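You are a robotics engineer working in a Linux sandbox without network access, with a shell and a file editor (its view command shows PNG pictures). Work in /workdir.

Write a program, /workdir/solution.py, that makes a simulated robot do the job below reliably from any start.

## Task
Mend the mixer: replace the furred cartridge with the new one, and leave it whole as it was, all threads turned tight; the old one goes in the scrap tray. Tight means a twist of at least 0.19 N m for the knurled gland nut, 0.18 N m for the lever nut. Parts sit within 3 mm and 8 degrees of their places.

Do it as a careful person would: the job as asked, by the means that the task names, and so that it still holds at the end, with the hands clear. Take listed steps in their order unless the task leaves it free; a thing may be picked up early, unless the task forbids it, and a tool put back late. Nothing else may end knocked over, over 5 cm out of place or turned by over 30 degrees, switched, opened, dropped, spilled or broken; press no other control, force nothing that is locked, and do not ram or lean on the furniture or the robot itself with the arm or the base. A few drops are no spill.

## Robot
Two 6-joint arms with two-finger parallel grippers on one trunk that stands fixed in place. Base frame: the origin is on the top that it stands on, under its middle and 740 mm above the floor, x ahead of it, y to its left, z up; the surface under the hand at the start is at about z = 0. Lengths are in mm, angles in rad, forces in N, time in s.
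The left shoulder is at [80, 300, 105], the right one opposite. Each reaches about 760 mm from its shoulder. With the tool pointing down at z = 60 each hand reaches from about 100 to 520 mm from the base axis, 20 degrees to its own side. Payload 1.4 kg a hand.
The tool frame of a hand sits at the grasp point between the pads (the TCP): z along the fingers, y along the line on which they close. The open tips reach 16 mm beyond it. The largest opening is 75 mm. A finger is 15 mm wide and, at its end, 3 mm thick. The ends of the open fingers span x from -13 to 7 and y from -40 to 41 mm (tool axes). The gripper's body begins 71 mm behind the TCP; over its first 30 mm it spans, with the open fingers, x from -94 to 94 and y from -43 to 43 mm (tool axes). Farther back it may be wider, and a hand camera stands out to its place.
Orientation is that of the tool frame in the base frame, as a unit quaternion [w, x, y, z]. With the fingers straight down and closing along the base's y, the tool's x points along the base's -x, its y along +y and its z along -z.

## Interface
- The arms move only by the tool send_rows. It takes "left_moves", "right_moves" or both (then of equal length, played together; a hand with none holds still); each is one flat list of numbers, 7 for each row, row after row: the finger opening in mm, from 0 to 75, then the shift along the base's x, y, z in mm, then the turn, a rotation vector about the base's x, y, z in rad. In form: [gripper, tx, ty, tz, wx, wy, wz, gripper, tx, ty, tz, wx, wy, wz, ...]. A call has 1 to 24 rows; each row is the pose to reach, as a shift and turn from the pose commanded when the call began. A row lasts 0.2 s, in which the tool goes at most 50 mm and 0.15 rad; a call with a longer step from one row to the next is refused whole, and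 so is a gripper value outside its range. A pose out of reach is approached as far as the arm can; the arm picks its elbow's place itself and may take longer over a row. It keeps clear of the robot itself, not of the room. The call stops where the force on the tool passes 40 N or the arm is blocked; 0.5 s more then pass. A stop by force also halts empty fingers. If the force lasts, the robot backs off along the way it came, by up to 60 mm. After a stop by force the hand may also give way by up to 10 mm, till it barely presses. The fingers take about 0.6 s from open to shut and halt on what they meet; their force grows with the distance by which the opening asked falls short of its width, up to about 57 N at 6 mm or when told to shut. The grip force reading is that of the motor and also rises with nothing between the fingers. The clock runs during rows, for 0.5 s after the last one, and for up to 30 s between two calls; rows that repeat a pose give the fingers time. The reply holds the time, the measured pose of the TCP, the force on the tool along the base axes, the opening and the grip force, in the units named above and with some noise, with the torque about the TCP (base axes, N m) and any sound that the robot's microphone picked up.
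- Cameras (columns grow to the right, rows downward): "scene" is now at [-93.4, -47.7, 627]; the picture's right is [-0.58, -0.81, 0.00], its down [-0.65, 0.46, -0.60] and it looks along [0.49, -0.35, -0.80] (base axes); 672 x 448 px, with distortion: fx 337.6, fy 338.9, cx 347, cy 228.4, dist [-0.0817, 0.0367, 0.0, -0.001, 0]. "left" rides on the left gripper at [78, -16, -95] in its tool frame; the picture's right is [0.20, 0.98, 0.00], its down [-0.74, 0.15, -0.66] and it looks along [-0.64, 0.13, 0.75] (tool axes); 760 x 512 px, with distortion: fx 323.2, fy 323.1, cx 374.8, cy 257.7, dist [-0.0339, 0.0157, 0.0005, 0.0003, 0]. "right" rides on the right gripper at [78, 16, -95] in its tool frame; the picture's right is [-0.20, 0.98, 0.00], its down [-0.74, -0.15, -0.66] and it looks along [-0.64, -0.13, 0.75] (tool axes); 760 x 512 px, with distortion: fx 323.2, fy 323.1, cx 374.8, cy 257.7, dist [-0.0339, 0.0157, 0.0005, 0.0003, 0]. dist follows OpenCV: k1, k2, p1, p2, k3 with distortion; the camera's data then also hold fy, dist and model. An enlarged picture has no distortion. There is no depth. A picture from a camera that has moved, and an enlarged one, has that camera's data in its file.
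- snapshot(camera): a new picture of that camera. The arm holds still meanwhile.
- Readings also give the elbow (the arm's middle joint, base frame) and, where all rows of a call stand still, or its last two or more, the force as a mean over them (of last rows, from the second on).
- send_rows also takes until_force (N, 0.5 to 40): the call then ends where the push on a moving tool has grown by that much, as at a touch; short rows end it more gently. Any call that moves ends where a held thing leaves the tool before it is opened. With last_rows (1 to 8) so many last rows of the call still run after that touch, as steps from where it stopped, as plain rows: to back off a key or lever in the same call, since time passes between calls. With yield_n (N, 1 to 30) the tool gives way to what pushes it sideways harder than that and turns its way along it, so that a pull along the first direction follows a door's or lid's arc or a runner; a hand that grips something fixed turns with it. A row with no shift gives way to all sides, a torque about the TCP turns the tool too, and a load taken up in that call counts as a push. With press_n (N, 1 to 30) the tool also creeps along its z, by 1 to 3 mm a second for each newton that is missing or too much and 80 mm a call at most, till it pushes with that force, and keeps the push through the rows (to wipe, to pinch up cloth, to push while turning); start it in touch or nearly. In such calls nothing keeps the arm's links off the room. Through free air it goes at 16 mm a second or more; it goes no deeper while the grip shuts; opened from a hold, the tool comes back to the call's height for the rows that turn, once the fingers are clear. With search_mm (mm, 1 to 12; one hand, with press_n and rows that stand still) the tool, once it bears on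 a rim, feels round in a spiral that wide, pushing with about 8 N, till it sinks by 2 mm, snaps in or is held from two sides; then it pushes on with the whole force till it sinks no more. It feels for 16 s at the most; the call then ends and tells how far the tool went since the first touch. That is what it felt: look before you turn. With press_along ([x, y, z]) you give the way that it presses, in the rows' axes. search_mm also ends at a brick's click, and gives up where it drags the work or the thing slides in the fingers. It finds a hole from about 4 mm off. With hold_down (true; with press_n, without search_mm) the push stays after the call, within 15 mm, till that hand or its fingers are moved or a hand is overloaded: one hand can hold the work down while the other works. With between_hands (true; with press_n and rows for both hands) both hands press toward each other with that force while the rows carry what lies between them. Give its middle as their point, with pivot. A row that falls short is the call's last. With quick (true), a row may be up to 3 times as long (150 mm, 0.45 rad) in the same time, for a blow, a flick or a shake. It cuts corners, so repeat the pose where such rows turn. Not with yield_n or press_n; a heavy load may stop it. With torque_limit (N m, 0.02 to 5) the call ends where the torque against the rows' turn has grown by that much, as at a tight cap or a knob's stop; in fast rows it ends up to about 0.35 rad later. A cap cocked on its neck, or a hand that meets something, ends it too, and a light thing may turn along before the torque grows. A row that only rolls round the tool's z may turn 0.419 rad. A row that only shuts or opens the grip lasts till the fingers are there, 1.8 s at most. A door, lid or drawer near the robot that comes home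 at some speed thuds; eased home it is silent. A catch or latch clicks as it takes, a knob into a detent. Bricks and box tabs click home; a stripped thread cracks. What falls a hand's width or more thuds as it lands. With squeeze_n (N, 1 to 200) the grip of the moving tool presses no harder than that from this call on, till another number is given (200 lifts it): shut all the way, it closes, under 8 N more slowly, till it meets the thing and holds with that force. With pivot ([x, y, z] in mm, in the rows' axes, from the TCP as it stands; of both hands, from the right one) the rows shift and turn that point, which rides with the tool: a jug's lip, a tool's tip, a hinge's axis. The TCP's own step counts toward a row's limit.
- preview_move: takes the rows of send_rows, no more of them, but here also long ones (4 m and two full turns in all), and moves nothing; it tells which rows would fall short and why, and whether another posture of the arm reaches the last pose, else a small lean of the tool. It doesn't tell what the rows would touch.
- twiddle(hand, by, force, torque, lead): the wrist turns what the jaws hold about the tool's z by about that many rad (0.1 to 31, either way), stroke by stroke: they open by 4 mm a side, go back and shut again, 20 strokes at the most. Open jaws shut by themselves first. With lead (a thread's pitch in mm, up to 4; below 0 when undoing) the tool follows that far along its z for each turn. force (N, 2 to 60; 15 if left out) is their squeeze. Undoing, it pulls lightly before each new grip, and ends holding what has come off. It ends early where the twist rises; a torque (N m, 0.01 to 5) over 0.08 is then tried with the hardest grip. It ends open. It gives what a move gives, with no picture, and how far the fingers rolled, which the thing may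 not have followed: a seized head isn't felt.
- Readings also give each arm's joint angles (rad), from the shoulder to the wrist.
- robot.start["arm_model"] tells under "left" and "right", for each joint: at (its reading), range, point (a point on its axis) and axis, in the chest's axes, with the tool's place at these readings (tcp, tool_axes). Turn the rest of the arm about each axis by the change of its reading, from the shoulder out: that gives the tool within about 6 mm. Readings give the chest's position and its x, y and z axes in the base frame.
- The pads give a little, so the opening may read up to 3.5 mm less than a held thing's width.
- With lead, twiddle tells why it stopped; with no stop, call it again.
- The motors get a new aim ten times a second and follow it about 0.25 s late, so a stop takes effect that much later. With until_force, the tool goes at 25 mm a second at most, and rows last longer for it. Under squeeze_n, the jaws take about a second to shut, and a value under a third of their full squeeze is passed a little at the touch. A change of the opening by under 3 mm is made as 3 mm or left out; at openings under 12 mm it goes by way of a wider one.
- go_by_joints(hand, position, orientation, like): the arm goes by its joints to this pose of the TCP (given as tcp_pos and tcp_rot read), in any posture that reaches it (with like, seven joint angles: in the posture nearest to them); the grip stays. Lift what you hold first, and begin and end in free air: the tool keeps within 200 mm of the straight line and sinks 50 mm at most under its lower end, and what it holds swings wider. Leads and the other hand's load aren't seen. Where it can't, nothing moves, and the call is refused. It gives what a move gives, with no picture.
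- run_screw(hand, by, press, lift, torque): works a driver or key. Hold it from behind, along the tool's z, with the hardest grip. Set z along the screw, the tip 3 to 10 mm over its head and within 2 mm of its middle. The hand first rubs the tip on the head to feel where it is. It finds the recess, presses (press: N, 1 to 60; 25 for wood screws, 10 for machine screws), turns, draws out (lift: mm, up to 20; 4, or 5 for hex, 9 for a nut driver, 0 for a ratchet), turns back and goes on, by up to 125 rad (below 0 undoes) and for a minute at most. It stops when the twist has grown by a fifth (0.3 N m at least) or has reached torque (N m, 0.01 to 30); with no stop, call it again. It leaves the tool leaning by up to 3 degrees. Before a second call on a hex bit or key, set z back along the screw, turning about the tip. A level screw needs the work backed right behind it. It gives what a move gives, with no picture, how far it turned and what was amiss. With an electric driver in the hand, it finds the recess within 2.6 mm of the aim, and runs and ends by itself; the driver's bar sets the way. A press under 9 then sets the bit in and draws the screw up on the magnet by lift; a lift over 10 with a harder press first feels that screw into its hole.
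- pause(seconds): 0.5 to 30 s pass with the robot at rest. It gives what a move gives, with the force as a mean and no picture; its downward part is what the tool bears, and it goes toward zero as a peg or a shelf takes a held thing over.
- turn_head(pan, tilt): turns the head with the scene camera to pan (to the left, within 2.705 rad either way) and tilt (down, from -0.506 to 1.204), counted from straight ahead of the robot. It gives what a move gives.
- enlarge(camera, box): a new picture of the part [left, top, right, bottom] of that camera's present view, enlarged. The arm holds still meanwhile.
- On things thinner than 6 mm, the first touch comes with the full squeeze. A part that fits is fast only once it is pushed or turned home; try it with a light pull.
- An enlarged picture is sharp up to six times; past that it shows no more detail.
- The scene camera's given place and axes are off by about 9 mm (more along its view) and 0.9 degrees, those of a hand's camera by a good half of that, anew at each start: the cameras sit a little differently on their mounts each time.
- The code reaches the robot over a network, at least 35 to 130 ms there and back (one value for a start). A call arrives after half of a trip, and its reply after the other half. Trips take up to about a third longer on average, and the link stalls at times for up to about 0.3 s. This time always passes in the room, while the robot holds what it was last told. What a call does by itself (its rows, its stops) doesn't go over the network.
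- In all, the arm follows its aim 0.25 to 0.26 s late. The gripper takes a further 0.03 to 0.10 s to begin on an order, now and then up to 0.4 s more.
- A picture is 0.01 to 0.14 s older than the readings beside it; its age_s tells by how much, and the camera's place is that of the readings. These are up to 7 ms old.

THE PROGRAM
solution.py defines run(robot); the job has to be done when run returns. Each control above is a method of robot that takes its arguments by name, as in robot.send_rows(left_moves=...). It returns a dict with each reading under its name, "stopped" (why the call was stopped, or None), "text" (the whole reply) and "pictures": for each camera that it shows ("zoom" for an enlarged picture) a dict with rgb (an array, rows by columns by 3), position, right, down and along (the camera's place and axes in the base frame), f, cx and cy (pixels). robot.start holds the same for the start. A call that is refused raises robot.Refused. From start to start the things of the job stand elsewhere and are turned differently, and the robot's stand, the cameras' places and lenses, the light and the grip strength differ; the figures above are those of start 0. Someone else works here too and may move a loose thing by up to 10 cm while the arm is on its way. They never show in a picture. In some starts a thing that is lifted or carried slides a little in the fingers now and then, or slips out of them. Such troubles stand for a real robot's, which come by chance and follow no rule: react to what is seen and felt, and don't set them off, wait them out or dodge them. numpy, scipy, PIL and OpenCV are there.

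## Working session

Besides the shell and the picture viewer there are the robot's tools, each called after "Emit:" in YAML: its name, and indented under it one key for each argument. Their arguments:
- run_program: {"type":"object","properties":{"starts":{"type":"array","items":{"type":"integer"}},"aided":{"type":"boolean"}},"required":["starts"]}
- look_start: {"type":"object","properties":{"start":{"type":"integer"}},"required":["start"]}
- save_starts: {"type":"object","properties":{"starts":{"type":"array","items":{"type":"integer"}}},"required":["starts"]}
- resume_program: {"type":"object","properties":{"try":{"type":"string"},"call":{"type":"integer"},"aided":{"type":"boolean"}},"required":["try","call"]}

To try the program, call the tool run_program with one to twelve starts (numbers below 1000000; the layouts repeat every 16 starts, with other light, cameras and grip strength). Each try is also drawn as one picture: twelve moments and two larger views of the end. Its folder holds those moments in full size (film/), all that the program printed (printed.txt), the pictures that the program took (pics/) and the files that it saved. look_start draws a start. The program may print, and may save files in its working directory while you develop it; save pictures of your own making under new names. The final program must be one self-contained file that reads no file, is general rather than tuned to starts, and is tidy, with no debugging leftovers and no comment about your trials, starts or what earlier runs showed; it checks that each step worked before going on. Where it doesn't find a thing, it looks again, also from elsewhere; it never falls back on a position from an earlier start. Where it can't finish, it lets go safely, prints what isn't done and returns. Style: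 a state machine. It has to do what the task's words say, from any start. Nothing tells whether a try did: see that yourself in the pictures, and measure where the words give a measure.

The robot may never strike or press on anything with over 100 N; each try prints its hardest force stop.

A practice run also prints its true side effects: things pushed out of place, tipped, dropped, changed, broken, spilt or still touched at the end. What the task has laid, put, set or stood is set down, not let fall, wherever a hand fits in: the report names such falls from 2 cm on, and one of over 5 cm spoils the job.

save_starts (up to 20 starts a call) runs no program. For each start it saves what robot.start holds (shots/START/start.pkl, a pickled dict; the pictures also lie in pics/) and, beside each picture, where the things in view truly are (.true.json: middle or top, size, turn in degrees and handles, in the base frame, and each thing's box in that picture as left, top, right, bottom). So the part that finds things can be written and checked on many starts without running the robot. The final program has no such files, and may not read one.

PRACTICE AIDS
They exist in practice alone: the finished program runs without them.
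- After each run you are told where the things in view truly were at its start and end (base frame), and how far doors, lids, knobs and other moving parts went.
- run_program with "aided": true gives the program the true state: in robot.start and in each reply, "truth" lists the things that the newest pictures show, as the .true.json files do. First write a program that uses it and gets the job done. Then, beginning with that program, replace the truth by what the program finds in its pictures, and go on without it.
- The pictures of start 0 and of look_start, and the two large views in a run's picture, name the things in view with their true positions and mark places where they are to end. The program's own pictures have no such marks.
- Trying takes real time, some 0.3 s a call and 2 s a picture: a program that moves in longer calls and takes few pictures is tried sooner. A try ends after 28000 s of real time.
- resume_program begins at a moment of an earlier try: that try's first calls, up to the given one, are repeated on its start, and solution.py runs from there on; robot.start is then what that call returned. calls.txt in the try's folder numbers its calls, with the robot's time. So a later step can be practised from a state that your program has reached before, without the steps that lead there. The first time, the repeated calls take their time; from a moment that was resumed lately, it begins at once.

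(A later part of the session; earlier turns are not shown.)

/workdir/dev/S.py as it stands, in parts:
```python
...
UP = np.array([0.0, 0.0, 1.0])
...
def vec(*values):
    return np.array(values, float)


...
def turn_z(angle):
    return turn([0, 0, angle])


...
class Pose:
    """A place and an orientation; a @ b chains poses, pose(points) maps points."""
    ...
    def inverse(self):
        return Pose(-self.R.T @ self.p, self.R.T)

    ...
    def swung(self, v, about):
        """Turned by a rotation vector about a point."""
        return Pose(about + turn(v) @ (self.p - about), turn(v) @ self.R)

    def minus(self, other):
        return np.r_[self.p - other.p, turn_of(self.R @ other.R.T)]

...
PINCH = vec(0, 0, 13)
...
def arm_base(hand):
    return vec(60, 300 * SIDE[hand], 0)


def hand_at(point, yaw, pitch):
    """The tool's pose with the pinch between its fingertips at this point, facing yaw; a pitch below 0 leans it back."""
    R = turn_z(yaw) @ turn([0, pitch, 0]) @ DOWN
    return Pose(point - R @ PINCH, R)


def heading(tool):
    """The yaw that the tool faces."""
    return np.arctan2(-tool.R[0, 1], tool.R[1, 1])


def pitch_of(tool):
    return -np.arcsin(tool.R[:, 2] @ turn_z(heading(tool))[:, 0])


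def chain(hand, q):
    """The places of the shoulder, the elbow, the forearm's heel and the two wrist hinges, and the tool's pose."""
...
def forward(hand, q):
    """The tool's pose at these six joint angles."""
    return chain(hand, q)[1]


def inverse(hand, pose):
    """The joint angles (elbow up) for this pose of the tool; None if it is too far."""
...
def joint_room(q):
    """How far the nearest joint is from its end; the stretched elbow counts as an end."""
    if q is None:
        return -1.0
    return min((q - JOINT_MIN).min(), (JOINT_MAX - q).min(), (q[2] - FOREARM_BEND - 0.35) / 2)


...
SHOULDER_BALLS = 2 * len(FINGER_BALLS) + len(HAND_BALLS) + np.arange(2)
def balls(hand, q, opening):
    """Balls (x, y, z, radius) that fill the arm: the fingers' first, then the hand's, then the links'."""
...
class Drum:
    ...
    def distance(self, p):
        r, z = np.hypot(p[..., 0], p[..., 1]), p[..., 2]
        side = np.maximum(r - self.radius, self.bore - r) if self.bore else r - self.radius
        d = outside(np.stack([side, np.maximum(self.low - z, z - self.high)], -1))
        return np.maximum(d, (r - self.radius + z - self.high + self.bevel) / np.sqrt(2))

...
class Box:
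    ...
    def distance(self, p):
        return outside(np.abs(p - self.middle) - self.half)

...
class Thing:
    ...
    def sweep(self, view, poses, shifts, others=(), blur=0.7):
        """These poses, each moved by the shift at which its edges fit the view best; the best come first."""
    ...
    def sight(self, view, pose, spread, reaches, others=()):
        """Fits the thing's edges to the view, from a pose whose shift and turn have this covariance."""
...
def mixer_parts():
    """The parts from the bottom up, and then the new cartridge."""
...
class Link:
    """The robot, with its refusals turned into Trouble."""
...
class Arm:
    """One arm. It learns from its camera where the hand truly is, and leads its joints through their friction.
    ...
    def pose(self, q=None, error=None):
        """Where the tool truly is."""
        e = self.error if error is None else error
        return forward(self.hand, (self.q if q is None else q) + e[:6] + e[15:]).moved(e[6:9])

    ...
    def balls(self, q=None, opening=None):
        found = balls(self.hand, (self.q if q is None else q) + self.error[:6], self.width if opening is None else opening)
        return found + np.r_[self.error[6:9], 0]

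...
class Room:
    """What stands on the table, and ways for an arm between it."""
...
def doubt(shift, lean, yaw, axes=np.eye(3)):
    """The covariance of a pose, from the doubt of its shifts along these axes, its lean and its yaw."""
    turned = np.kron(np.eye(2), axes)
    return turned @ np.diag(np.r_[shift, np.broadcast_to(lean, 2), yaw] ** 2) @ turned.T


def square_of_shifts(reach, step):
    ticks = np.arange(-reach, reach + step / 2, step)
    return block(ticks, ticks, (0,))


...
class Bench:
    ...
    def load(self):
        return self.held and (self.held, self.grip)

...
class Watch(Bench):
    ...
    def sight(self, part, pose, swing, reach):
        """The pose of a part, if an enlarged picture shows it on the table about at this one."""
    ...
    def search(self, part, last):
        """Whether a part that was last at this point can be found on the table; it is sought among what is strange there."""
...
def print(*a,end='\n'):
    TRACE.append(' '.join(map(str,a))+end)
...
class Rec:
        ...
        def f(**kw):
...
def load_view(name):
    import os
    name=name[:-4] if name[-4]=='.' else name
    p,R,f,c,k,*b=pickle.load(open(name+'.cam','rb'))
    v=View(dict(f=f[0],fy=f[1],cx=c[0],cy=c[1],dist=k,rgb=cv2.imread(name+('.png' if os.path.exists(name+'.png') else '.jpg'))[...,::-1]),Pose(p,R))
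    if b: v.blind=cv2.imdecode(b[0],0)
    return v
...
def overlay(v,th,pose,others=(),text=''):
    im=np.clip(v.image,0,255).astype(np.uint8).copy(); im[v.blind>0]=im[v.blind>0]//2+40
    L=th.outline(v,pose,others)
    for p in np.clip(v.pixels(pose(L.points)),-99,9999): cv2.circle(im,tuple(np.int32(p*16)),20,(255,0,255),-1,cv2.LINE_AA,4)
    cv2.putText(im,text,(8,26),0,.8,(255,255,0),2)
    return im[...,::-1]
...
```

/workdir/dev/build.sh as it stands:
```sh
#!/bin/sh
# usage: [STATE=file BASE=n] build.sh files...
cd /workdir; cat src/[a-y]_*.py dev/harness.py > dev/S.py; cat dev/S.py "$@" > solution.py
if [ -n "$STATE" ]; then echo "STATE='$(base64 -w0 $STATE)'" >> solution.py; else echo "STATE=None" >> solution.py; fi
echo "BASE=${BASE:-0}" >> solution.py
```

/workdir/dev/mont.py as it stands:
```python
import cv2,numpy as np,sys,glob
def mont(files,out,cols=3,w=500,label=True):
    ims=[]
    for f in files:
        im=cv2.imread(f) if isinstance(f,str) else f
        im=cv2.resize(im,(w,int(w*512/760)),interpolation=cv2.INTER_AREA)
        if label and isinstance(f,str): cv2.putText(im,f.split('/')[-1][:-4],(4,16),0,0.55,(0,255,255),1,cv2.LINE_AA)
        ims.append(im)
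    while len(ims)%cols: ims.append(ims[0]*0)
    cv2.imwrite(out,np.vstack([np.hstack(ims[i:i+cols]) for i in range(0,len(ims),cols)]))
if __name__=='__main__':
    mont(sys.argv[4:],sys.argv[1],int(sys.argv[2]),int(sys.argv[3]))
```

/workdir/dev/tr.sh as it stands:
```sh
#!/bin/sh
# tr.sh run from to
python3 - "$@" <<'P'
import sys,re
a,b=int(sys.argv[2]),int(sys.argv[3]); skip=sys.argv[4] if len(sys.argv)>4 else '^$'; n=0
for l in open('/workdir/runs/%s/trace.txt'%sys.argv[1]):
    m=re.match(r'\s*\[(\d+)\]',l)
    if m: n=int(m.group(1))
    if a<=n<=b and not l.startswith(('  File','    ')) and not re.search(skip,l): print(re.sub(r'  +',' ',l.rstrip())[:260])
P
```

```bash
cd /workdir && ls runs/029_start128 | grep -E "^v0(08|10|16|17)" | tr '\n' ' '; cd runs; python3 ../dev/mont.py /tmp/m.jpg 3 600 029_start128/v0082.jpg 029_start128/v0084.jpg 029_start128/o0171_exam.jpg 029_start128/o0174_find.jpg $(ls 029_start132/o*exam.jpg | head -3) $(ls 029_start131/o*exam.jpg | head -1) $(ls 029_start132/o*find.jpg | tail -1)
```

```text
v0082.cam v0082.jpg v0084.cam v0084.jpg v0086.cam v0086.jpg v0087.cam v0087.jpg v0088.cam v0088.jpg v0089.cam v0089.jpg v0100.cam v0100.jpg v0101.cam v0101.jpg v0102.cam v0102.jpg v0103.cam v0103.jpg v0104.cam v0104.jpg v0105.cam v0105.jpg v0106.cam v0106.jpg v0108.cam v0108.jpg v0160.cam v0160.jpg v0161.cam v0161.jpg v0162.cam v0162.jpg v0163.cam v0163.jpg v0164.cam v0164.jpg v0165.cam v0165.jpg v0166.cam v0166.jpg v0167.cam v0167.jpg v0169.cam v0169.jpg v0171.cam v0171.jpg v0174.cam v0174.jpg v0179.cam v0179.jpg 
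```

View /tmp/m.jpg

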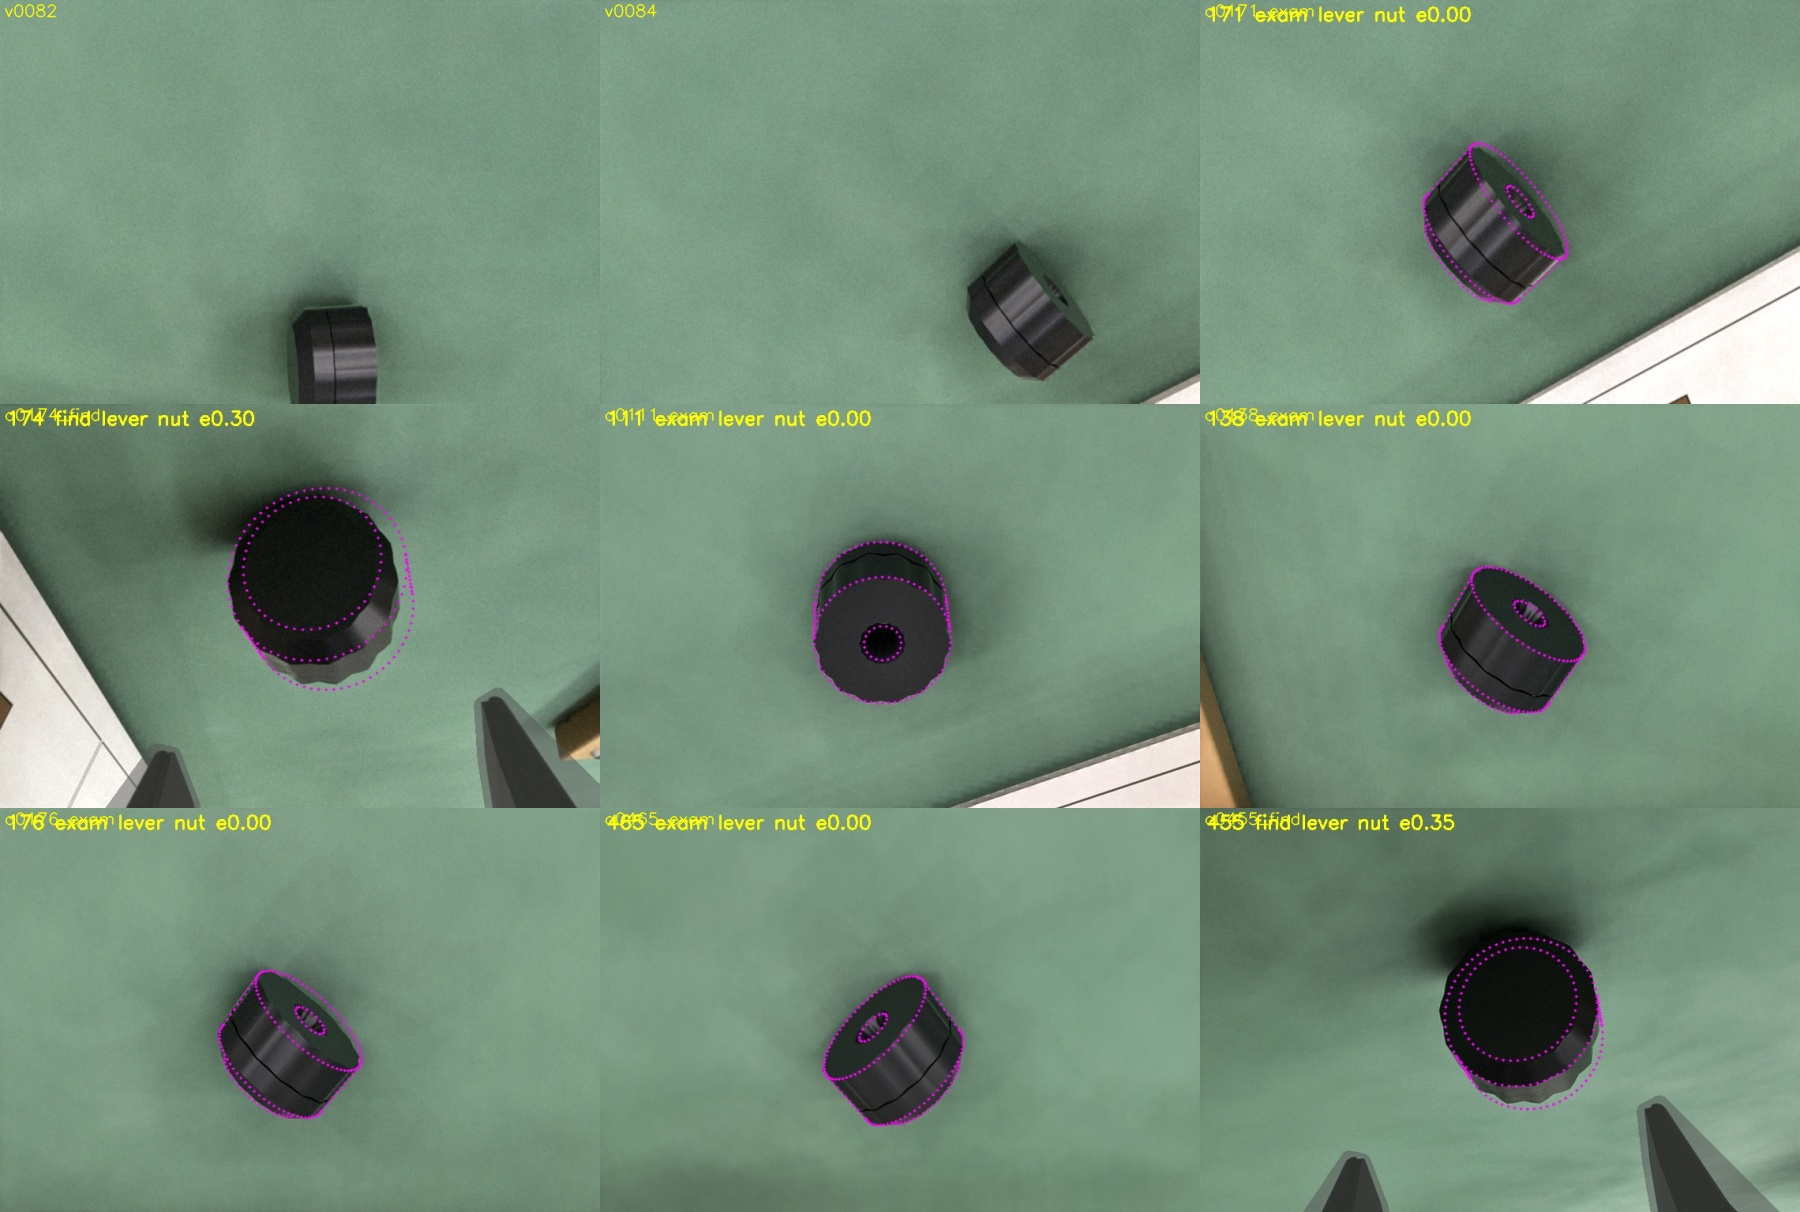

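```bash
cd /workdir && for r in 129 130 131 132; do echo == $r; grep -m1 -A0 "^TRUTH" runs/029_start$r/trace.txt | grep -o "'lever n[^)]*)"; dev/tr.sh 029_start$r 0 260 '^$' | grep -E "examine|hold|grip|== right|== park|TROUBLE|nut . True" | sed -n '1,400p' | awk '/INJECTED/{f=1} f' | head -32 | cut -c1-190; done
```

```text
== 129
'lever n': ([303.0, 2.0, 13.0], 160.0, 84)
[91] TROUBLE INJECTED drop of lever nut ['_run_module_as_main', '_run_code', 'park', 'drop']
 [93] grip 18 -> 18.1 [215.84 85.59 99.88] F [ 0.4 -0.6 1.1] T [ 0.03 -0.02 0.02]
examine [(0, '0.3 0.00'), (1, '-2.4 0.00'), (1, '0.7 0.00'), (1, '-3.1 0.00'), (2, '0.0 0.00')] [236.58 74.83 0. ]
 [95] examined lever nut False False
[158] TROUBLE the lever nut was not found ['_run_module_as_main', '_run_code', 'hunt']
 [160] grip 93 -> 74.8 [184.74 475.69 190.39] F [ 0. -0.8 0.3] T [-0.01 0.02 0. ]
examine [(0, '0.3 0.00'), (1, '0.6 0.00'), (1, '-2.5 0.00'), (1, '3.0 0.00'), (2, '0.0 0.00')] [216.18 99.23 0. ]
 [163] examined lever nut False False
[228] TROUBLE the lever nut was not found ['_run_module_as_main', '_run_code', 'hunt']
 [230] grip 93 -> 74.8 [183.4 476.34 189.99] F [ 1. -0.9 -0.3] T [0. 0.01 0.03]
examine [(0, '0.3 0.00'), (1, '0.7 0.00'), (1, '-2.5 0.00'), (1, '-2.9 0.00'), (2, '0.0 0.00')] [218.58 92.03 0. ]
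 [233] examined lever nut False False
 [240] find lever nut 1 True [312.9 -0.48 0.08] yaw 69.0 e0.47 TRUE d[ 8.3 -2.62 -0.02] yaw 178.7 tilt 84
examine [(0, '0.3 0.22'), (1, '-2.6 0.41'), (1, '0.7 0.32'), (1, '1.6 0.30'), (2, '-0.0 0.21')] [302. -14.46 0.19]
 [246] examined lever nut False False
== 130
'lever n': ([55.0, 32.0, 8.0], 175.0, 180)
[104] TROUBLE INJECTED drop of lever nut ['_run_module_as_main', '_run_code', 'park', 'drop']
 [106] grip 18 -> 18.0 [142.79 -38.2 98.62] F [-0.4 0.3 -1. ] T [ 0.03 0.02 -0.02]
examine [(0, '2.9 0.00'), (1, '-2.2 0.03'), (1, '-2.7 0.01'), (1, '0.9 0.01'), (2, '0.0 0.00')] [159.62 -30.53 0.17]
 [108] examined lever nut False False
 [122] find lever nut 0 True [57.43 34.97 -0.04] yaw 166.6 e0.56 TRUE d[-1.64 1.81 -0.04] yaw 0.0 tilt 180
 [128] find lever nut 2 True [59.12 32.23 -0.39] yaw 0.0 e0.69 TRUE d[ 0.04 -0.93 -0.39] yaw 0.0 tilt 180
[132] TROUBLE the arm fell short of a pose ['examine', 'visit', 'travel', 'follow', 'send']
 [134] grip 93 -> 74.7 [-89.92 -99.63 154.9 ] F [0.3 0.7 2. ] T [-0.07 -0.01 0.05]
examine [(0, '2.9 0.01'), (1, '-2.4 0.00'), (1, '-2.7 0.01'), (1, '1.3 0.00'), (2, '0.0 0.01')] [124.52 -35.08 -0. ]
 [138] examined lever nut False False
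 [152] find lever nut 0 True [57.6 34.26 0.44] yaw 166.6 e0.56 TRUE d[-1.47 1.1 0.44] yaw -0.0 tilt 180
 [158] find lever nut 2 True [59.11 32.14 -0.34] yaw 0.0 e0.64 TRUE d[ 0.04 -1.01 -0.34] yaw 0.0 tilt 180
[162] TROUBLE the arm fell short of a pose ['examine', 'visit', 'travel', 'follow', 'send']
 [164] grip 93 -> 74.7 [-88.1 -98.61 156.89] F [-0.3 0.7 2.5] T [-0.08 -0.04 0.08]
examine [(0, '2.9 0.01'), (1, '-2.3 0.01'), (1, '0.8 0.01'), (1, '-2.3 0.00'), (2, '0.0 0.01')] [157.67 -32.77 -0. ]
 [168] examined lever nut False False
 [182] find lever nut 0 True [57.86 34.55 0.15] yaw 166.6 e0.56 TRUE d[-1.21 1.4 0.15] yaw 0.0 tilt 180
 [188] find lever nut 2 True [59.21 32.33 -0.71] yaw 0.0 e0.66 TRUE d[ 0.13 -0.83 -0.71] yaw 0.0 tilt 180
examine [(0, '2.9 0.19'), (1, '-1.0 0.37'), (1, '1.2 0.16'), (1, '-2.8 0.30'), (2, '-0.0 0.15')] [89.49 19.99 0.22]
 [193] examined lever nut False False
examine [(0, '2.9 0.21'), (1, '-1.0 0.38'), (1, '1.2 0.17'), (1, '-2.9 0.30'), (2, '-0.0 0.19')] [90.88 20.72 0.07]
 [195] examined lever nut False False
[229] TROUBLE the lever nut was not found ['_run_module_as_main', '_run_code', 'hunt']
 [231] grip 93 -> 74.7 [ 267.11 -360.7 191.35] F [-0.4 -0.2 -1.3] T [ 0. -0.06 0.02]
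examine [(0, '2.9 0.00'), (1, '-2.4 0.00'), (1, '2.8 0.01'), (1, '-2.7 0.00'), (2, '0.0 0.01')] [155.48 -31.57 -0. ]
 [233] examined lever nut False False
 [247] find lever nut 0 True [57.81 35.06 -0.18] yaw 166.6 e0.58 TRUE d[-1.26 1.9 -0.18] yaw -0.0 tilt 180
 [250] find lever nut 1 True [63.65 25.69 -0.17] yaw 122.1 e0.47 TRUE d[ 4.43 -7.23 4.73] yaw -143.4 tilt 180
 [253] find lever nut 2 True [59.79 31.92 -0.09] yaw 0.0 e0.64 TRUE d[ 0.71 -1.24 -0.09] yaw -0.0 tilt 180
[257] TROUBLE the arm fell short of a pose ['examine', 'visit', 'travel', 'follow', 'send']
 [259] grip 93 -> 74.7 [-89.12 -99.39 158.57] F [ 0.7 -0.1 1.5] T [-0.07 -0.01 0.04]
examine [(0, '2.9 0.00'), (1, '-2.1 0.00'), (1, '0.8 0.01'), (1, '2.9 0.00'), (2, '0.0 0.00')] [130.09 -20.87 0.07]
== 131
'lever n': ([164.0, -127.0, 13.0], -50.0, 90)
[87] TROUBLE INJECTED drop of lever nut ['_run_module_as_main', '_run_code', 'park', 'drop']
 [89] grip 18 -> 17.9 [168.78 -60.96 80.12] F [-0.2 -0.4 -0.7] T [ 0.02 -0.03 -0.02]
examine [(0, '1.5 0.00'), (1, '-0.4 0.00'), (1, '3.0 0.00'), (1, '2.6 0.00'), (2, '0.0 0.00')] [180.47 -47.48 0. ]
 [92] examined lever nut False False
 [98] find lever nut 1 True [ 166.82 -121.71 -0.25] yaw -140.0 e0.71 TRUE d[ 1.96 4.08 -0.35] yaw -179.9 tilt 90
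 [99] find lever nut 1 True [ 164.07 -123.87 -0.6 ] yaw 39.7 e0.47 TRUE d[-0.34 2.29 -0.7 ] yaw -0.3 tilt 90
examine [(0, '1.5 0.00'), (1, '2.3 0.00'), (1, '-1.1 0.00'), (1, '0.2 0.00'), (2, '0.0 0.00')] [186.62 -94.71 0. ]
 [105] examined lever nut False False
examine [(0, '1.5 0.00'), (1, '2.4 0.00'), (1, '-1.1 0.00'), (1, '1.6 0.00'), (2, '0.0 0.00')] [185.07 -94.87 0. ]
 [107] examined lever nut False False
 [113] find lever nut 1 True [ 166.04 -121.03 0.19] yaw -139.4 e0.74 TRUE d[1.17 4.75 0.09] yaw -179.4 tilt 90
examine [(0, '1.5 0.00'), (1, '2.2 0.00'), (1, '-0.7 0.00'), (1, '1.8 0.00'), (2, '0.0 0.00')] [181.44 -90.03 0. ]
 [120] examined lever nut False False
 [126] find lever nut 1 True [ 163.9 -121.72 -1.12] yaw -139.8 e0.83 TRUE d[-0.97 4.06 -1.22] yaw -179.8 tilt 90
examine [(0, '1.5 0.00'), (1, '-0.8 0.00'), (1, '2.2 0.00'), (1, '-1.1 0.00'), (2, '0.0 0.00')] [179.7 -90.72 0. ]
 [133] examined lever nut False False
 [141] find lever nut 1 True [ 167.22 -123.32 -0.26] yaw -141.0 e0.72 TRUE d[ 2.35 2.47 -0.36] yaw 179.0 tilt 90
examine [(0, '1.5 0.00'), (1, '2.4 0.00'), (1, '-1.1 0.00'), (1, '-3.0 0.00'), (2, '0.0 0.00')] [185.82 -96.32 0. ]
 [146] examined lever nut False False
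[159] TROUBLE the lever nut was not found ['_run_module_as_main', '_run_code', 'hunt']
 [161] grip 93 -> 74.9 [ 196.86 -465.91 190.78] F [0.2 0.3 0.2] T [-0.02 0.01 0.03]
examine [(0, '1.5 0.00'), (1, '-0.5 0.00'), (1, '2.7 0.00'), (1, '-0.5 0.00'), (2, '0.0 0.00')] [166.87 -73.48 0. ]
 [164] examined lever nut False False
 [170] find lever nut 1 True [ 166.71 -121.51 -0.25] yaw -140.1 e0.71 TRUE d[ 1.85 4.28 -0.35] yaw 179.9 tilt 90
 [171] find lever nut 1 True [ 164.01 -123.83 -0.43] yaw 39.7 e0.46 TRUE d[-0.4 2.34 -0.53] yaw -0.3 tilt 90
examine [(0, '1.5 0.00'), (1, '2.3 0.00'), (1, '-0.7 0.00'), (1, '-1.4 0.00'), (2, '0.0 0.00')] [187.31 -90.51 0. ]
 [177] examined lever nut False False
examine [(0, '1.5 0.00'), (1, '2.3 0.00'), (1, '-0.9 0.00'), (1, '-1.5 0.00'), (2, '0.0 0.00')] [182.61 -94.83 0. ]
 [179] examined lever nut False False
 [185] find lever nut 1 True [ 166.15 -121.3 0.11] yaw -139.2 e0.74 TRUE d[1.28 4.48 0.01] yaw -179.1 tilt 90
examine [(0, '1.5 0.00'), (1, '2.4 0.00'), (1, '-0.8 0.00'), (1, '0.1 0.00'), (2, '0.0 0.00')] [185.15 -90.3 0. ]
 [192] examined lever nut False False
== 132
'lever n': ([404.0, -82.0, 8.0], -118.0, 180)
[91] TROUBLE INJECTED drop of lever nut ['_run_module_as_main', '_run_code', 'park', 'drop']
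 [93] grip 18 -> 18.1 [ 382.68 -119.92 94.19] F [0.6 1.3 0.8] T [ 0.02 -0.03 0.03]
examine [(0, '-3.0 0.00'), (1, '-2.6 0.06'), (1, '0.3 0.05'), (1, '-1.5 0.00'), (2, '0.0 0.00')] [ 394.25 -104.53 0.37]
 [96] examined lever nut False False
 [99] find lever nut 0 True [417.96 -74.82 0.13] yaw -172.8 e0.62 TRUE d[1.18 5.7 0.13] yaw 0.0 tilt 180
 [102] find lever nut 1 True [411.44 -79.49 -0.16] yaw 35.8 e0.46 TRUE d[-5.08 1.22 4.74] yaw 64.0 tilt 180
 [103] find lever nut 1 True [413.91 -77.07 0.15] yaw -150.2 e0.50 TRUE d[-3.12 3.31 5.05] yaw -122.0 tilt 180
 [105] find lever nut 2 True [415.9 -76.05 -0.32] yaw 0.0 e0.74 TRUE d[-0.86 4.48 -0.32] yaw 0.0 tilt 180
examine [(0, '-3.0 0.58'), (1, '0.6 0.37'), (1, '-2.7 0.30'), (1, '-1.0 0.31'), (2, '0.0 0.68')] [414.26 -75.07 -1.22]
examine [(0, '-3.0 0.56'), (1, '0.5 0.30'), (1, '-2.9 0.33'), (1, '-0.9 0.26'), (2, '0.0 0.67')] [416.32 -78.88 -0.94]
 [111] examined lever nut True (2, array([416.32, -78.88, -0.94]), 'yaw 0', 'TRUE d[-0.44 1.64 -0.94] yaw 0.0 tilt 180')
[111] 188s == right ['lev']
 [113] find lever nut 2 True [418.92 -76.5 -0.14] yaw -14.0 e0.51 TRUE d[ 2.13 4.01 -0.14] yaw -0.0 tilt 180
 [116] find lever nut 2 True [415.86 -77.28 0.47] yaw -14.0 e0.90 TRUE d[-0.94 3.22 0.47] yaw 0.0 tilt 180
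 [121] grip 0 -> 24.6 [416. -77.06 7.66] F [0.9 0.7 0.7] T [-0.02 0.05 0.02]
 [123] hold lever nut moved [-0.81 -0.11 0.05 0.11 -0.42 0. ] e0.87 w24.6 TRUE d[-0.64 3.82 1.76] yaw 0.0 tilt 180
[123] 202s == park lever nut ['lev']
 [129] hold lever nut moved [ 0.05 0. 0.46 0.01 0.31 -0.24] e0.88 w24.6 TRUE d[-4.28 2.99 0.55] yaw 2.5 tilt 101
 [133] grip 46 -> 45.6 [264.49 -19.64 13.82] F [-0.6 0.7 0.4] T [0.07 0.11 0.09]
examine [(0, '0.0 0.26'), (1, '2.5 0.82'), (1, '-0.6 0.52'), (1, '0.9 0.35'), (2, '0.0 0.22')] [265.97 -12.77 -0.21]
examine [(0, '0.0 0.25'), (1, '2.5 0.78'), (1, '-0.6 0.53'), (1, '0.8 0.22'), (2, '-0.0 0.37')] [266.41 -15.13 -0.2 ]
 [138] examined lever nut True (1, array([266.41, -15.13, -0.2 ]), 'yaw 146', 'TRUE d[-1.8 3.06 -0.3 ] yaw 1.1 tilt 90')
[138] 231s == right ['lev']
 [141] find lever nut 1 True [262.69 -16.03 -0.14] yaw 145.0 e0.71 TRUE d[-5.53 2.18 -0.24] yaw 0.2 tilt 90
 [144] find lever nut 1 True [260.32 -13.94 -0.02] yaw 143.7 e0.65 TRUE d[-7.9 4.27 -0.12] yaw -1.1 tilt 90
 [148] grip 0 -> 24.6 [260.53 -14.07 12.88] F [-0.2 -1.5 -0.2] T [ 0. -0.02 -0.05]
 [150] hold lever nut moved [-0.76 -0.07 -0.37 0.02 0.19 0.01] e0.69 w24.6 TRUE d[-8.16 4.58 0.18] yaw -1.0 tilt 90
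[150] 250s == park lever nut ['lev']
[153] TROUBLE stopped in row 6 (right hand): the held thing left the tool; the commanded pose is now the ['park', 'set_down', 'slide', 'follow', 'send']
 [155] grip 18 -> 18.1 [277.37 -13.2 41.38] F [-0.6 -0.9 0.7] T [-0.01 0.03 -0.02]
examine [(0, '2.5 0.25'), (1, '-0.6 0.24'), (1, '-2.4 0.32'), (1, '2.5 0.54'), (2, '0.0 0.30')] [252.14 18.81 -0.15]
examine [(0, '2.5 0.33'), (1, '-0.7 0.22'), (1, '-2.7 0.28'), (1, '2.5 0.42'), (2, '-0.0 0.29')] [255.64 15.95 -0.52]
```

```bash
cd /workdir && cat > dev/t13.py <<'EOF'
import sys; sys.path.insert(0,'dev')
from S import *
import builtins,glob,re,os; print=builtins.print
from mont import mont
nut=mixer_parts()[6]; f=nut.postures[1]
cases=[('029_start128',n,(410,-112),2.1) for n in (82,84,169,171,174,184)]+[('029_start132',n,(253,-12),2.7) for n in (455,)]+[('029_start132',n,(253,17),2.7) for n in (176,179)]
ims=[]
for run,n,p,yaw in cases:
    v=load_view('runs/%s/v%04d'%(run,n)); best=None
    for dy in (-.3,0,.3):
      for lean in (-.1,0,.1):
        P=Pose([*p,0],turn_z(yaw+dy)); P=P.swung(P.R[:,1]*lean,P(UP*f.hold))
        s=f.sweep(v,[P],square_of_shifts(9,1.2))[0]
        r=f.sight(v,s,doubt((2,2,2),(.01,.1),.15,P.R),(3,2,1.2,.8,.7))
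        if not best or r.edges>best.edges: best=r
    print(n,best.pose.p,'yaw %.2f lean %.2f e %.2f'%(best.pose.yaw,-best.pose.R[2,0],best.edges))
    ims.append(overlay(v,f,best.pose,text='%d %.2f'%(n,best.edges)))
mont(ims,'/tmp/m.jpg',3,600)
EOF
python3 dev/t13.py
```

```text
82 [ 411.24 -113.87   -0.19] yaw 1.84 lean 0.09 e 0.89
84 [ 410.19 -115.97   -0.64] yaw 1.83 lean 0.11 e 0.78
169 [ 409.69 -114.05   -0.36] yaw 1.85 lean 0.10 e 0.71
171 [ 411.2  -115.94   -1.  ] yaw 1.83 lean 0.12 e 0.81
174 [ 411.67 -121.05   -0.67] yaw 1.74 lean -0.03 e 0.35
184 [ 411.1  -123.05   -0.68] yaw 1.82 lean 0.14 e 0.43
455 [258.13 -10.13  -0.01] yaw 2.45 lean 0.12 e 0.65
176 [254.7   15.87   0.17] yaw 2.47 lean 0.10 e 0.79
179 [250.62  14.72   0.37] yaw 2.45 lean 0.11 e 0.65
```

View /tmp/m.jpg

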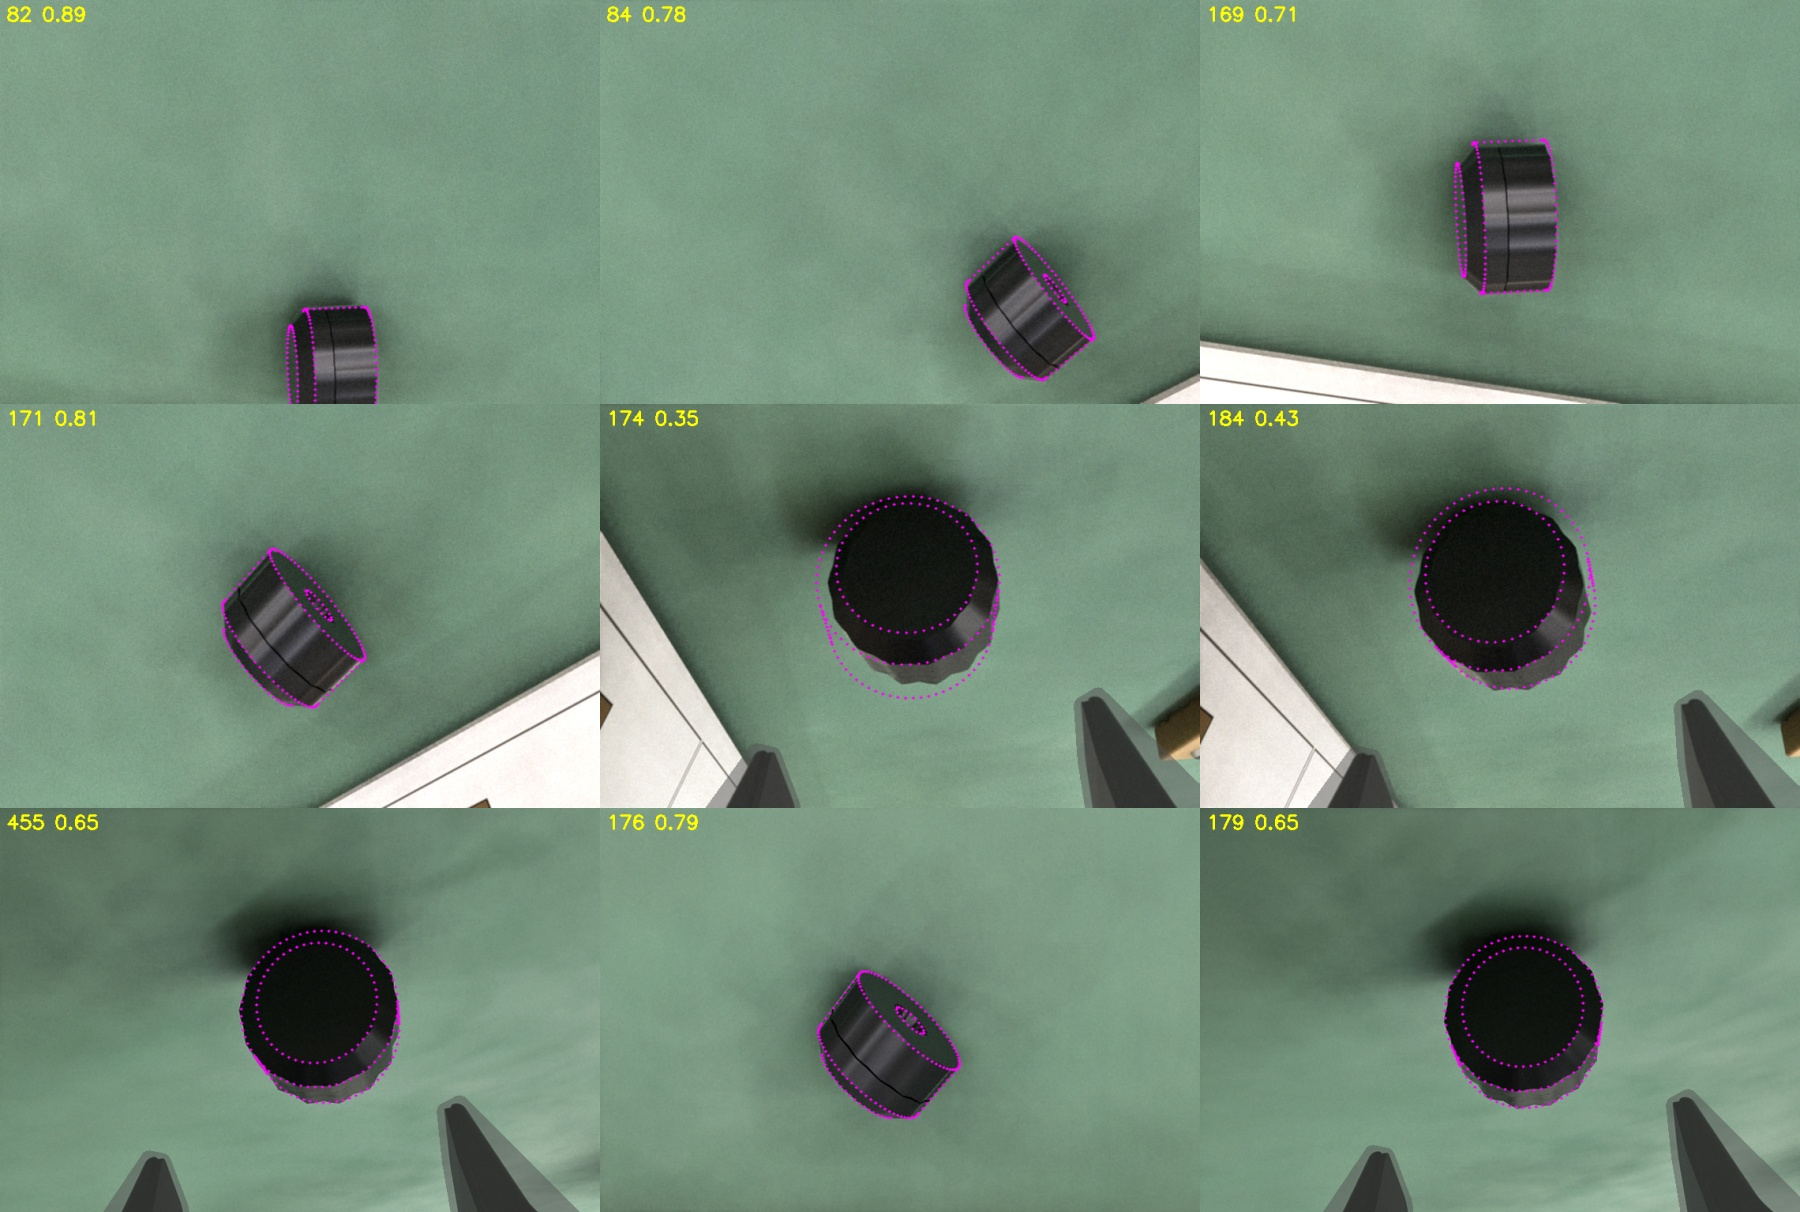

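```bash
cd /workdir && cat > /tmp/t.py <<'EOF'
import sys; sys.path.insert(0,'dev')
from S import *
import builtins,glob; print=builtins.print
room=Room()
for run in sorted(glob.glob('runs/0*')):
    try: L=pickle.load(open(run+'/log.pkl','rb'))
    except Exception: continue
    last=None
    for n,name,kw,d,st in L:
        if "would meet" in d.get('text',''):
            hand='left' if 'left_moves' in kw else 'right'
            q=np.array(d[hand+'_joint angles'])[[0,1,3,4,5,6]]; b=balls(hand,q,d[hand+'_gripper_width']); b=np.delete(b,SHOULDER_BALLS,0)
            g=np.array([t.distance(b[:,:3])-b[:,3] for t in room.things[1:]]); k=np.unravel_index(g.argmin(),g.shape)
            own=balls(hand,q,75); dd=np.linalg.norm(own[:22,None,:3]-own[None,22:28,:3],axis=2)-own[:22,None,3]-own[None,22:28,3]
            key=(run,k)
            if key!=last: print(run[5:],n,np.array(d[hand+'_tcp_pos']),'gap %.0f thing %d ball %d'%(g.min(),k[0],k[1]),'own %.0f'%dd.min(),[l[60:150] for l in d['text'].split('\n') if 'would meet' in l][0])
            last=key
EOF
python3 /tmp/t.py
```

```text
Traceback (most recent call last):
  File "/tmp/t.py", line 9, in <module>
    for n,name,kw,d,st in L:
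        ^^^^^^^^^^^^^^
ValueError: not enough values to unpack (expected 5, got 4)
```

```bash
cd /workdir && sed -i 's/for n,name,kw,d,st in L/for n,name,kw,d,*st in L/' /tmp/t.py && python3 /tmp/t.py
```

```text
022_start0 2 [ 210.9 -282.3   57.3] gap -1 thing 2 ball 21 own -5 ow 6 (row 6: the arm would meet the robot's body; short by 10.0 mm and 0.0 rad)
029_start130 132 [ -84.3 -107.9  168. ] gap 21 thing 0 ball 7 own 124 ow 15 (row 15: the arm would meet the robot's body; short by 10.0 mm and 0.035 rad)
029_start131 469 [ 163.3 -114.3   40.6] gap 22 thing 2 ball 22 own 29 ow 3 (row 3: the arm would meet the robot's body; short by 9.0 mm and 0.017 rad)
```

```bash
cd /workdir && cat >> /tmp/t.py <<'EOF'
            if n in (469,2,132):
                H,T=chain(hand,q); print(q,'heading %.2f pitch %.2f'%(heading(T),pitch_of(T))); print(H.round()); print(b[16:22].round()); print(g.round())
EOF
python3 /tmp/t.py
```

```text
022_start0 2 [ 210.9 -282.3   57.3] gap -1 thing 2 ball 21 own -5 ow 6 (row 6: the arm would meet the robot's body; short by 10.0 mm and 0.0 rad)
[ 0.14 -0.29  2.34  1.07  1.6   0.05] heading 0.09 pitch -0.03
[[  80. -297.  105.]
 [   6. -308.  358.]
 [  33. -304.  411.]
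 [ 248. -274.  298.]
 [ 250. -274.  224.]]
[[ 250. -252.  157.   42.]
 [ 254. -299.  159.   42.]
 [ 208. -279.  152.   30.]
 [ 250. -274.  218.   45.]
 [ 172. -274.  164.   26.]
 [ 129. -270.  154.   30.]]
[[281. 281. 274. 286. 265. 281. 264. 286. 313. 314. 311. 320. 314. 327. 305. 325. 263. 301. 269. 276. 248. 220. 216. 215. 211. 203. 204. 207. 223. 239. 255. 274. 270. 271.]
 [466. 464. 461. 464. 455. 458. 455. 462. 504. 504. 504. 506. 511. 514. 503. 510. 451. 497. 477. 490. 473. 459. 495. 517. 530. 540. 561. 547. 543. 536. 529. 523. 503. 487.]
 [ 88.  93.  86. 105.  85. 112.  87. 122.  87.  92.  84. 104.  83. 110.  85. 120.  97.  95.  62. 114.  39.  -1.  36.  87. 133. 173. 229. 209. 194. 178. 168. 167. 135. 112.]]
029_start130 132 [ -84.3 -107.9  168. ] gap 21 thing 0 ball 7 own 124 ow 15 (row 15: the arm would meet the robot's body; short by 10.0 mm and 0.035 rad)
[ 2.15 -0.31  1.92  1.29  1.74  1.41] heading 0.74 pitch -0.21
[[  49. -283.  105.]
 [  94. -351.  356.]
 [  92. -349.  416.]
 [ -43. -145.  407.]
 [ -53. -129.  336.]]
[[ -68.  -93.  278.   42.]
 [ -36. -127.  267.   42.]
 [ -85. -136.  259.   30.]
 [ -53. -128.  330.   45.]
 [-117. -156.  266.   26.]
 [-154. -175.  251.   30.]]
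[[ 79.  70.  76.  54.  77.  46.  55.  21.  89.  83.  90.  71.  97.  71.  79.  52.  23.  40.  81.  43. 119. 154. 227. 242. 253. 258. 259. 215. 178. 137.  94.  55.  45.  40.]
 [334. 333. 345. 331. 358. 332. 350. 324. 359. 359. 371. 357. 389. 370. 387. 363. 341. 360. 390. 386. 424. 446. 503. 535. 559. 578. 604. 568. 539. 506. 472. 438. 409. 386.]
 [218. 216. 216. 217. 222. 225. 215. 222. 140. 136. 132. 136. 126. 131. 132. 141. 194. 153. 175. 202. 190. 194.  36.  86. 131. 171. 234. 235. 241. 242. 248. 259. 227. 201.]]
029_start131 469 [ 163.3 -114.3   40.6] gap 22 thing 2 ball 22 own 29 ow 3 (row 3: the arm would meet the robot's body; short by 9.0 mm and 0.017 rad)
[ 1.21 -0.61  2.65  0.52  1.87  0.46] heading 0.66 pitch -0.64
[[  67. -281.  105.]
 [  14. -422.  322.]
 [  24. -396.  375.]
 [ 100. -193.  263.]
 [ 115. -155.  200.]]
[[ 130. -112.  147.   42.]
 [ 160. -149.  147.   42.]
 [ 119. -150.  117.   30.]
 [ 117. -153.  195.   45.]
 [  86. -166.  107.   26.]
 [  57. -178.   75.   30.]]
[[121. 118. 109. 115.  96. 102.  88.  95. 169. 167. 164. 166. 165. 168. 149. 155.  80. 127. 112.  98. 111. 107. 251. 278. 300. 317. 295. 258. 228. 193. 157. 121. 105.  93.]
 [285. 283. 287. 281. 290. 281. 294. 288. 330. 329. 336. 329. 349. 341. 344. 339. 296. 334. 332. 351. 348. 348. 523. 565. 603. 636. 631. 586. 548. 504. 457. 408. 379. 350.]
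 [113. 113. 105. 122. 105. 130. 111. 141. 101. 102.  91. 111.  88. 116.  90. 117. 100.  80.  71.  73.  51.  33.  22.  66. 109. 149. 197. 173. 158. 138. 114.  97.  76.  68.]]
```

```bash
cd /workdir && cat > dev/exp_prev.py <<'EOF'


def run(robot):
    rng=np.random.default_rng(1); hand='right'; room=Room(); out=[]
    arm=Arm(Link(robot),hand); start=forward(hand,arm.q)
    while len(out)<900:
        az=rng.uniform(-1.2,2.1); p=arm_base(hand)+turn_z(az)@vec(rng.uniform(140,430),0,rng.choice([12,25,50,100,150,200]))
        tool=hand_at(p,az+rng.uniform(-2,2),rng.choice([-.7,-.7,-.45,-.2,-.2,.7]))
        q=inverse(hand,tool)
        if joint_room(q)<.05: continue
        b=balls(hand,q,60)[:22]; g=min((t.distance(b[:,:3])-b[:,3]).min() for t in room.things[1:])
        if g<-15 or (g>70 and (b[:,0]-b[:,3]).min()>60): continue
        r=robot.preview_move(right_moves=np.r_[60,tool.minus(start)].tolist())
        out.append((q,r['text']))
    pickle.dump(out,open('prev.pkl','wb')); builtins.print(out[0][1],out[1][1])
EOF
dev/build.sh dev/exp_prev.py
```

```text
(no output)
```

Emit:
run_program:
  starts: [0]
  aided: true

```text
start 0: the program ran to its end; ended at 138 s after 900 calls; force stops 0; side effects: none; picture: runs/030_start0/film.png
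truly, at the start (base frame, mm): new cartridge middle [136.0, -95.0, 45.0], turned -165.0 degrees; chrome sleeve middle [250.0, -80.0, 69.0], turned -90.0 degrees; mixer lever middle [222.0, -80.0, 108.0], turned -90.0 degrees; lever nut middle [250.0, -80.0, 124.0], turned -90.0 degrees; scrap tray top [318.0, -307.0, 4.0], turned 112.0 degrees; scrap tray middle [318.0, -307.0, 13.0], turned 112.0 degrees; leaflet middle [544.0, -32.0, 133.0], turned -84.0 degrees
truly, at the end (base frame, mm): new cartridge middle [136.0, -95.0, 45.0], turned -165.0 degrees; chrome sleeve middle [250.0, -80.0, 69.0], turned -90.0 degrees; mixer lever middle [222.0, -80.0, 108.0], turned -90.0 degrees; lever nut middle [250.0, -80.0, 124.0], turned -90.0 degrees; scrap tray top [318.0, -307.0, 4.0], turned 112.0 degrees; scrap tray middle [318.0, -307.0, 13.0], turned 112.0 degrees; leaflet middle [544.0, -32.0, 133.0], turned -84.0 degrees
every row is in reach every row is in reach
```

```bash
cd /workdir && cat > /tmp/t.py <<'EOF'
import sys; sys.path.insert(0,'dev')
from S import *
import builtins,re; print=builtins.print
out=pickle.load(open('runs/030_start0/prev.pkl','rb')); room=Room()
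print(collections.Counter(re.sub(r'[-\d.]+','#',t)[:130] for q,t in out).most_common(8))
bad=np.array(["robot's body" in t for q,t in out]); Bs=np.array([balls('right',q,60) for q,t in out]); Bs=np.delete(Bs,SHOULDER_BALLS,1)
post=(room.post.distance(Bs[...,:3])-Bs[...,3]); foot=(room.things[3].distance(Bs[:,:22,:3])-Bs[:,:22,3])
pm,fm=post.min(1),foot.min(1)
for lo in range(-20,70,10):
    m=(pm>=lo)&(pm<lo+10)&(fm>50); k=(fm>=lo)&(fm<lo+10)&(pm>50); print(lo,'post',m.sum(),bad[m].sum(),'foot',k.sum(),bad[k].sum())
for i in np.flatnonzero(bad&(pm>15)&(fm>15))[:45]:
    q,t=out[i]; T=forward('right',q); print(T(PINCH).round(),'h %.1f p %.1f'%(heading(T),pitch_of(T)),'cam',Bs[i,21,:3].round(),'post %d(%d z%d) foot %d(%d)'%(pm[i],post[i].argmin(),Bs[i,post[i].argmin(),2],fm[i],foot[i].argmin()),re.search(r'short by (\S+)',t).group(1))
EOF
python3 /tmp/t.py
```

```text
[('every row is in reach', 739), ("right hand would fall short: row # (row #: the arm would meet the robot's body; short by # mm and # rad; no clear posture reaches ", 95), ("right hand would fall short: row # (row #: the arm would meet the robot's body; short by # mm and # rad; another posture of the ar", 46), ('right hand would fall short: row # (row #: joint # at its end (# is at the shoulder); short by # mm and # rad; another posture of ', 14), ('right hand would fall short: row # (row #: joint # at its end (# is at the shoulder); short by # mm and # rad; no clear posture re', 3), ('right hand would fall short: row # (row #: joint #, # at its end (# is at the shoulder); short by # mm and # rad; another posture ', 2), ("right hand would fall short: row # (row #: the arm can't take that pose from this posture; short by # mm and # rad; another postur", 1)]
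-20 post 35 9 foot 15 10
-10 post 47 17 foot 18 9
0 post 48 8 foot 38 10
10 post 29 3 foot 56 12
20 post 25 5 foot 58 4
30 post 44 2 foot 74 1
40 post 25 0 foot 64 1
50 post 33 1 foot 60 1
60 post 33 0 foot 63 0
[  40. -104.   12.] h 1.2 p -0.7 cam [ -17. -224.   48.] post 27(7 z112) foot 18(21) 210.0
[ 153. -431.   12.] h 0.4 p -0.7 cam [  24. -465.   48.] post 153(25 z360) foot 24(2) 9.0
[  29. -156.  100.] h 1.1 p -0.7 cam [ -46. -267.  136.] post 74(7 z200) foot 21(21) 177.0
[   0. -171.   25.] h 1.1 p -0.5 cam [ -64. -273.   93.] post 70(7 z125) foot 15(8) 227.0
[ -28. -111.   12.] h 1.0 p -0.5 cam [-107. -203.   80.] post 20(7 z112) foot 57(10) 111.0
[   0. -149.   50.] h 3.1 p -0.7 cam [ 131. -174.   86.] post 37(15 z150) foot 26(6) 87.0
[ -19. -136.   12.] h 0.8 p -0.7 cam [-122. -221.   48.] post 55(7 z112) foot 31(10) 257.0
[  -3. -119.   50.] h -0.0 p 0.7 cam [  10. -103.  187.] post 21(4 z89) foot 51(11) 99.0
[ 105. -140.   12.] h 0.6 p -0.7 cam [ -14. -201.   48.] post 60(7 z112) foot 18(17) 7.0
[  70. -132.   25.] h 0.4 p -0.7 cam [ -58. -169.   61.] post 35(7 z125) foot 30(17) 39.0
[  24. -127.   25.] h -0.2 p 0.7 cam [  40. -113.  162.] post 40(21 z161) foot 23(15) 94.0
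[ -27. -119.   25.] h 0.6 p -0.7 cam [-142. -185.   61.] post 37(7 z125) foot 53(8) 149.0
[-76. -50. 150.] h -2.4 p 0.7 cam [-76. -70. 287.] post 23(21 z286) foot 162(7) 250.0
[   4. -138.   25.] h 3.0 p -0.2 cam [ 100. -167.  120.] post 20(17 z144) foot 30(0) 147.0
[  -7. -176.   50.] h -2.6 p -0.2 cam [  85. -135.  145.] post 72(14 z137) foot 17(6) 175.0
[-60. -60.  25.] h 0.7 p -0.7 cam [-171. -135.   61.] post 26(7 z125) foot 113(12) 63.0
[  15. -153.   25.] h 0.3 p -0.2 cam [ -85. -162.  120.] post 35(16 z144) foot 16(8) 103.0
[  13. -139.   50.] h 2.9 p -0.7 cam [ 136. -190.   86.] post 35(15 z150) foot 29(6) 59.0
[  -9. -161.   25.] h 1.0 p -0.2 cam [ -78. -234.  120.] post 34(7 z119) foot 18(8) 202.0
[  30. -125.   12.] h 0.6 p -0.7 cam [ -86. -190.   48.] post 25(7 z112) foot 31(10) 80.0
[ 210. -410.   25.] h 0.2 p -0.7 cam [  77. -418.   61.] post 90(25 z329) foot 24(21) 8.0
[  84. -140.   25.] h 2.4 p -0.4 cam [ 161. -232.   93.] post 67(15 z125) foot 29(0) 33.0
[ -30. -119.   25.] h 0.9 p -0.7 cam [-125. -214.   61.] post 50(7 z125) foot 54(10) 252.0
[  10. -149.  100.] h -2.8 p 0.7 cam [   2. -168.  237.] post 63(8 z101) foot 49(4) 198.0
[ -20. -114.   25.] h 0.7 p -0.7 cam [-134. -184.   61.] post 30(7 z125) foot 55(8) 129.0
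[ 255. -411.   25.] h -0.1 p -0.7 cam [ 124. -384.   61.] post 110(25 z322) foot 15(21) 4.0
[-131.   64.   25.] h 1.0 p -0.4 cam [-210.  -27.   93.] post 21(29 z324) foot 247(12) 224.0
```

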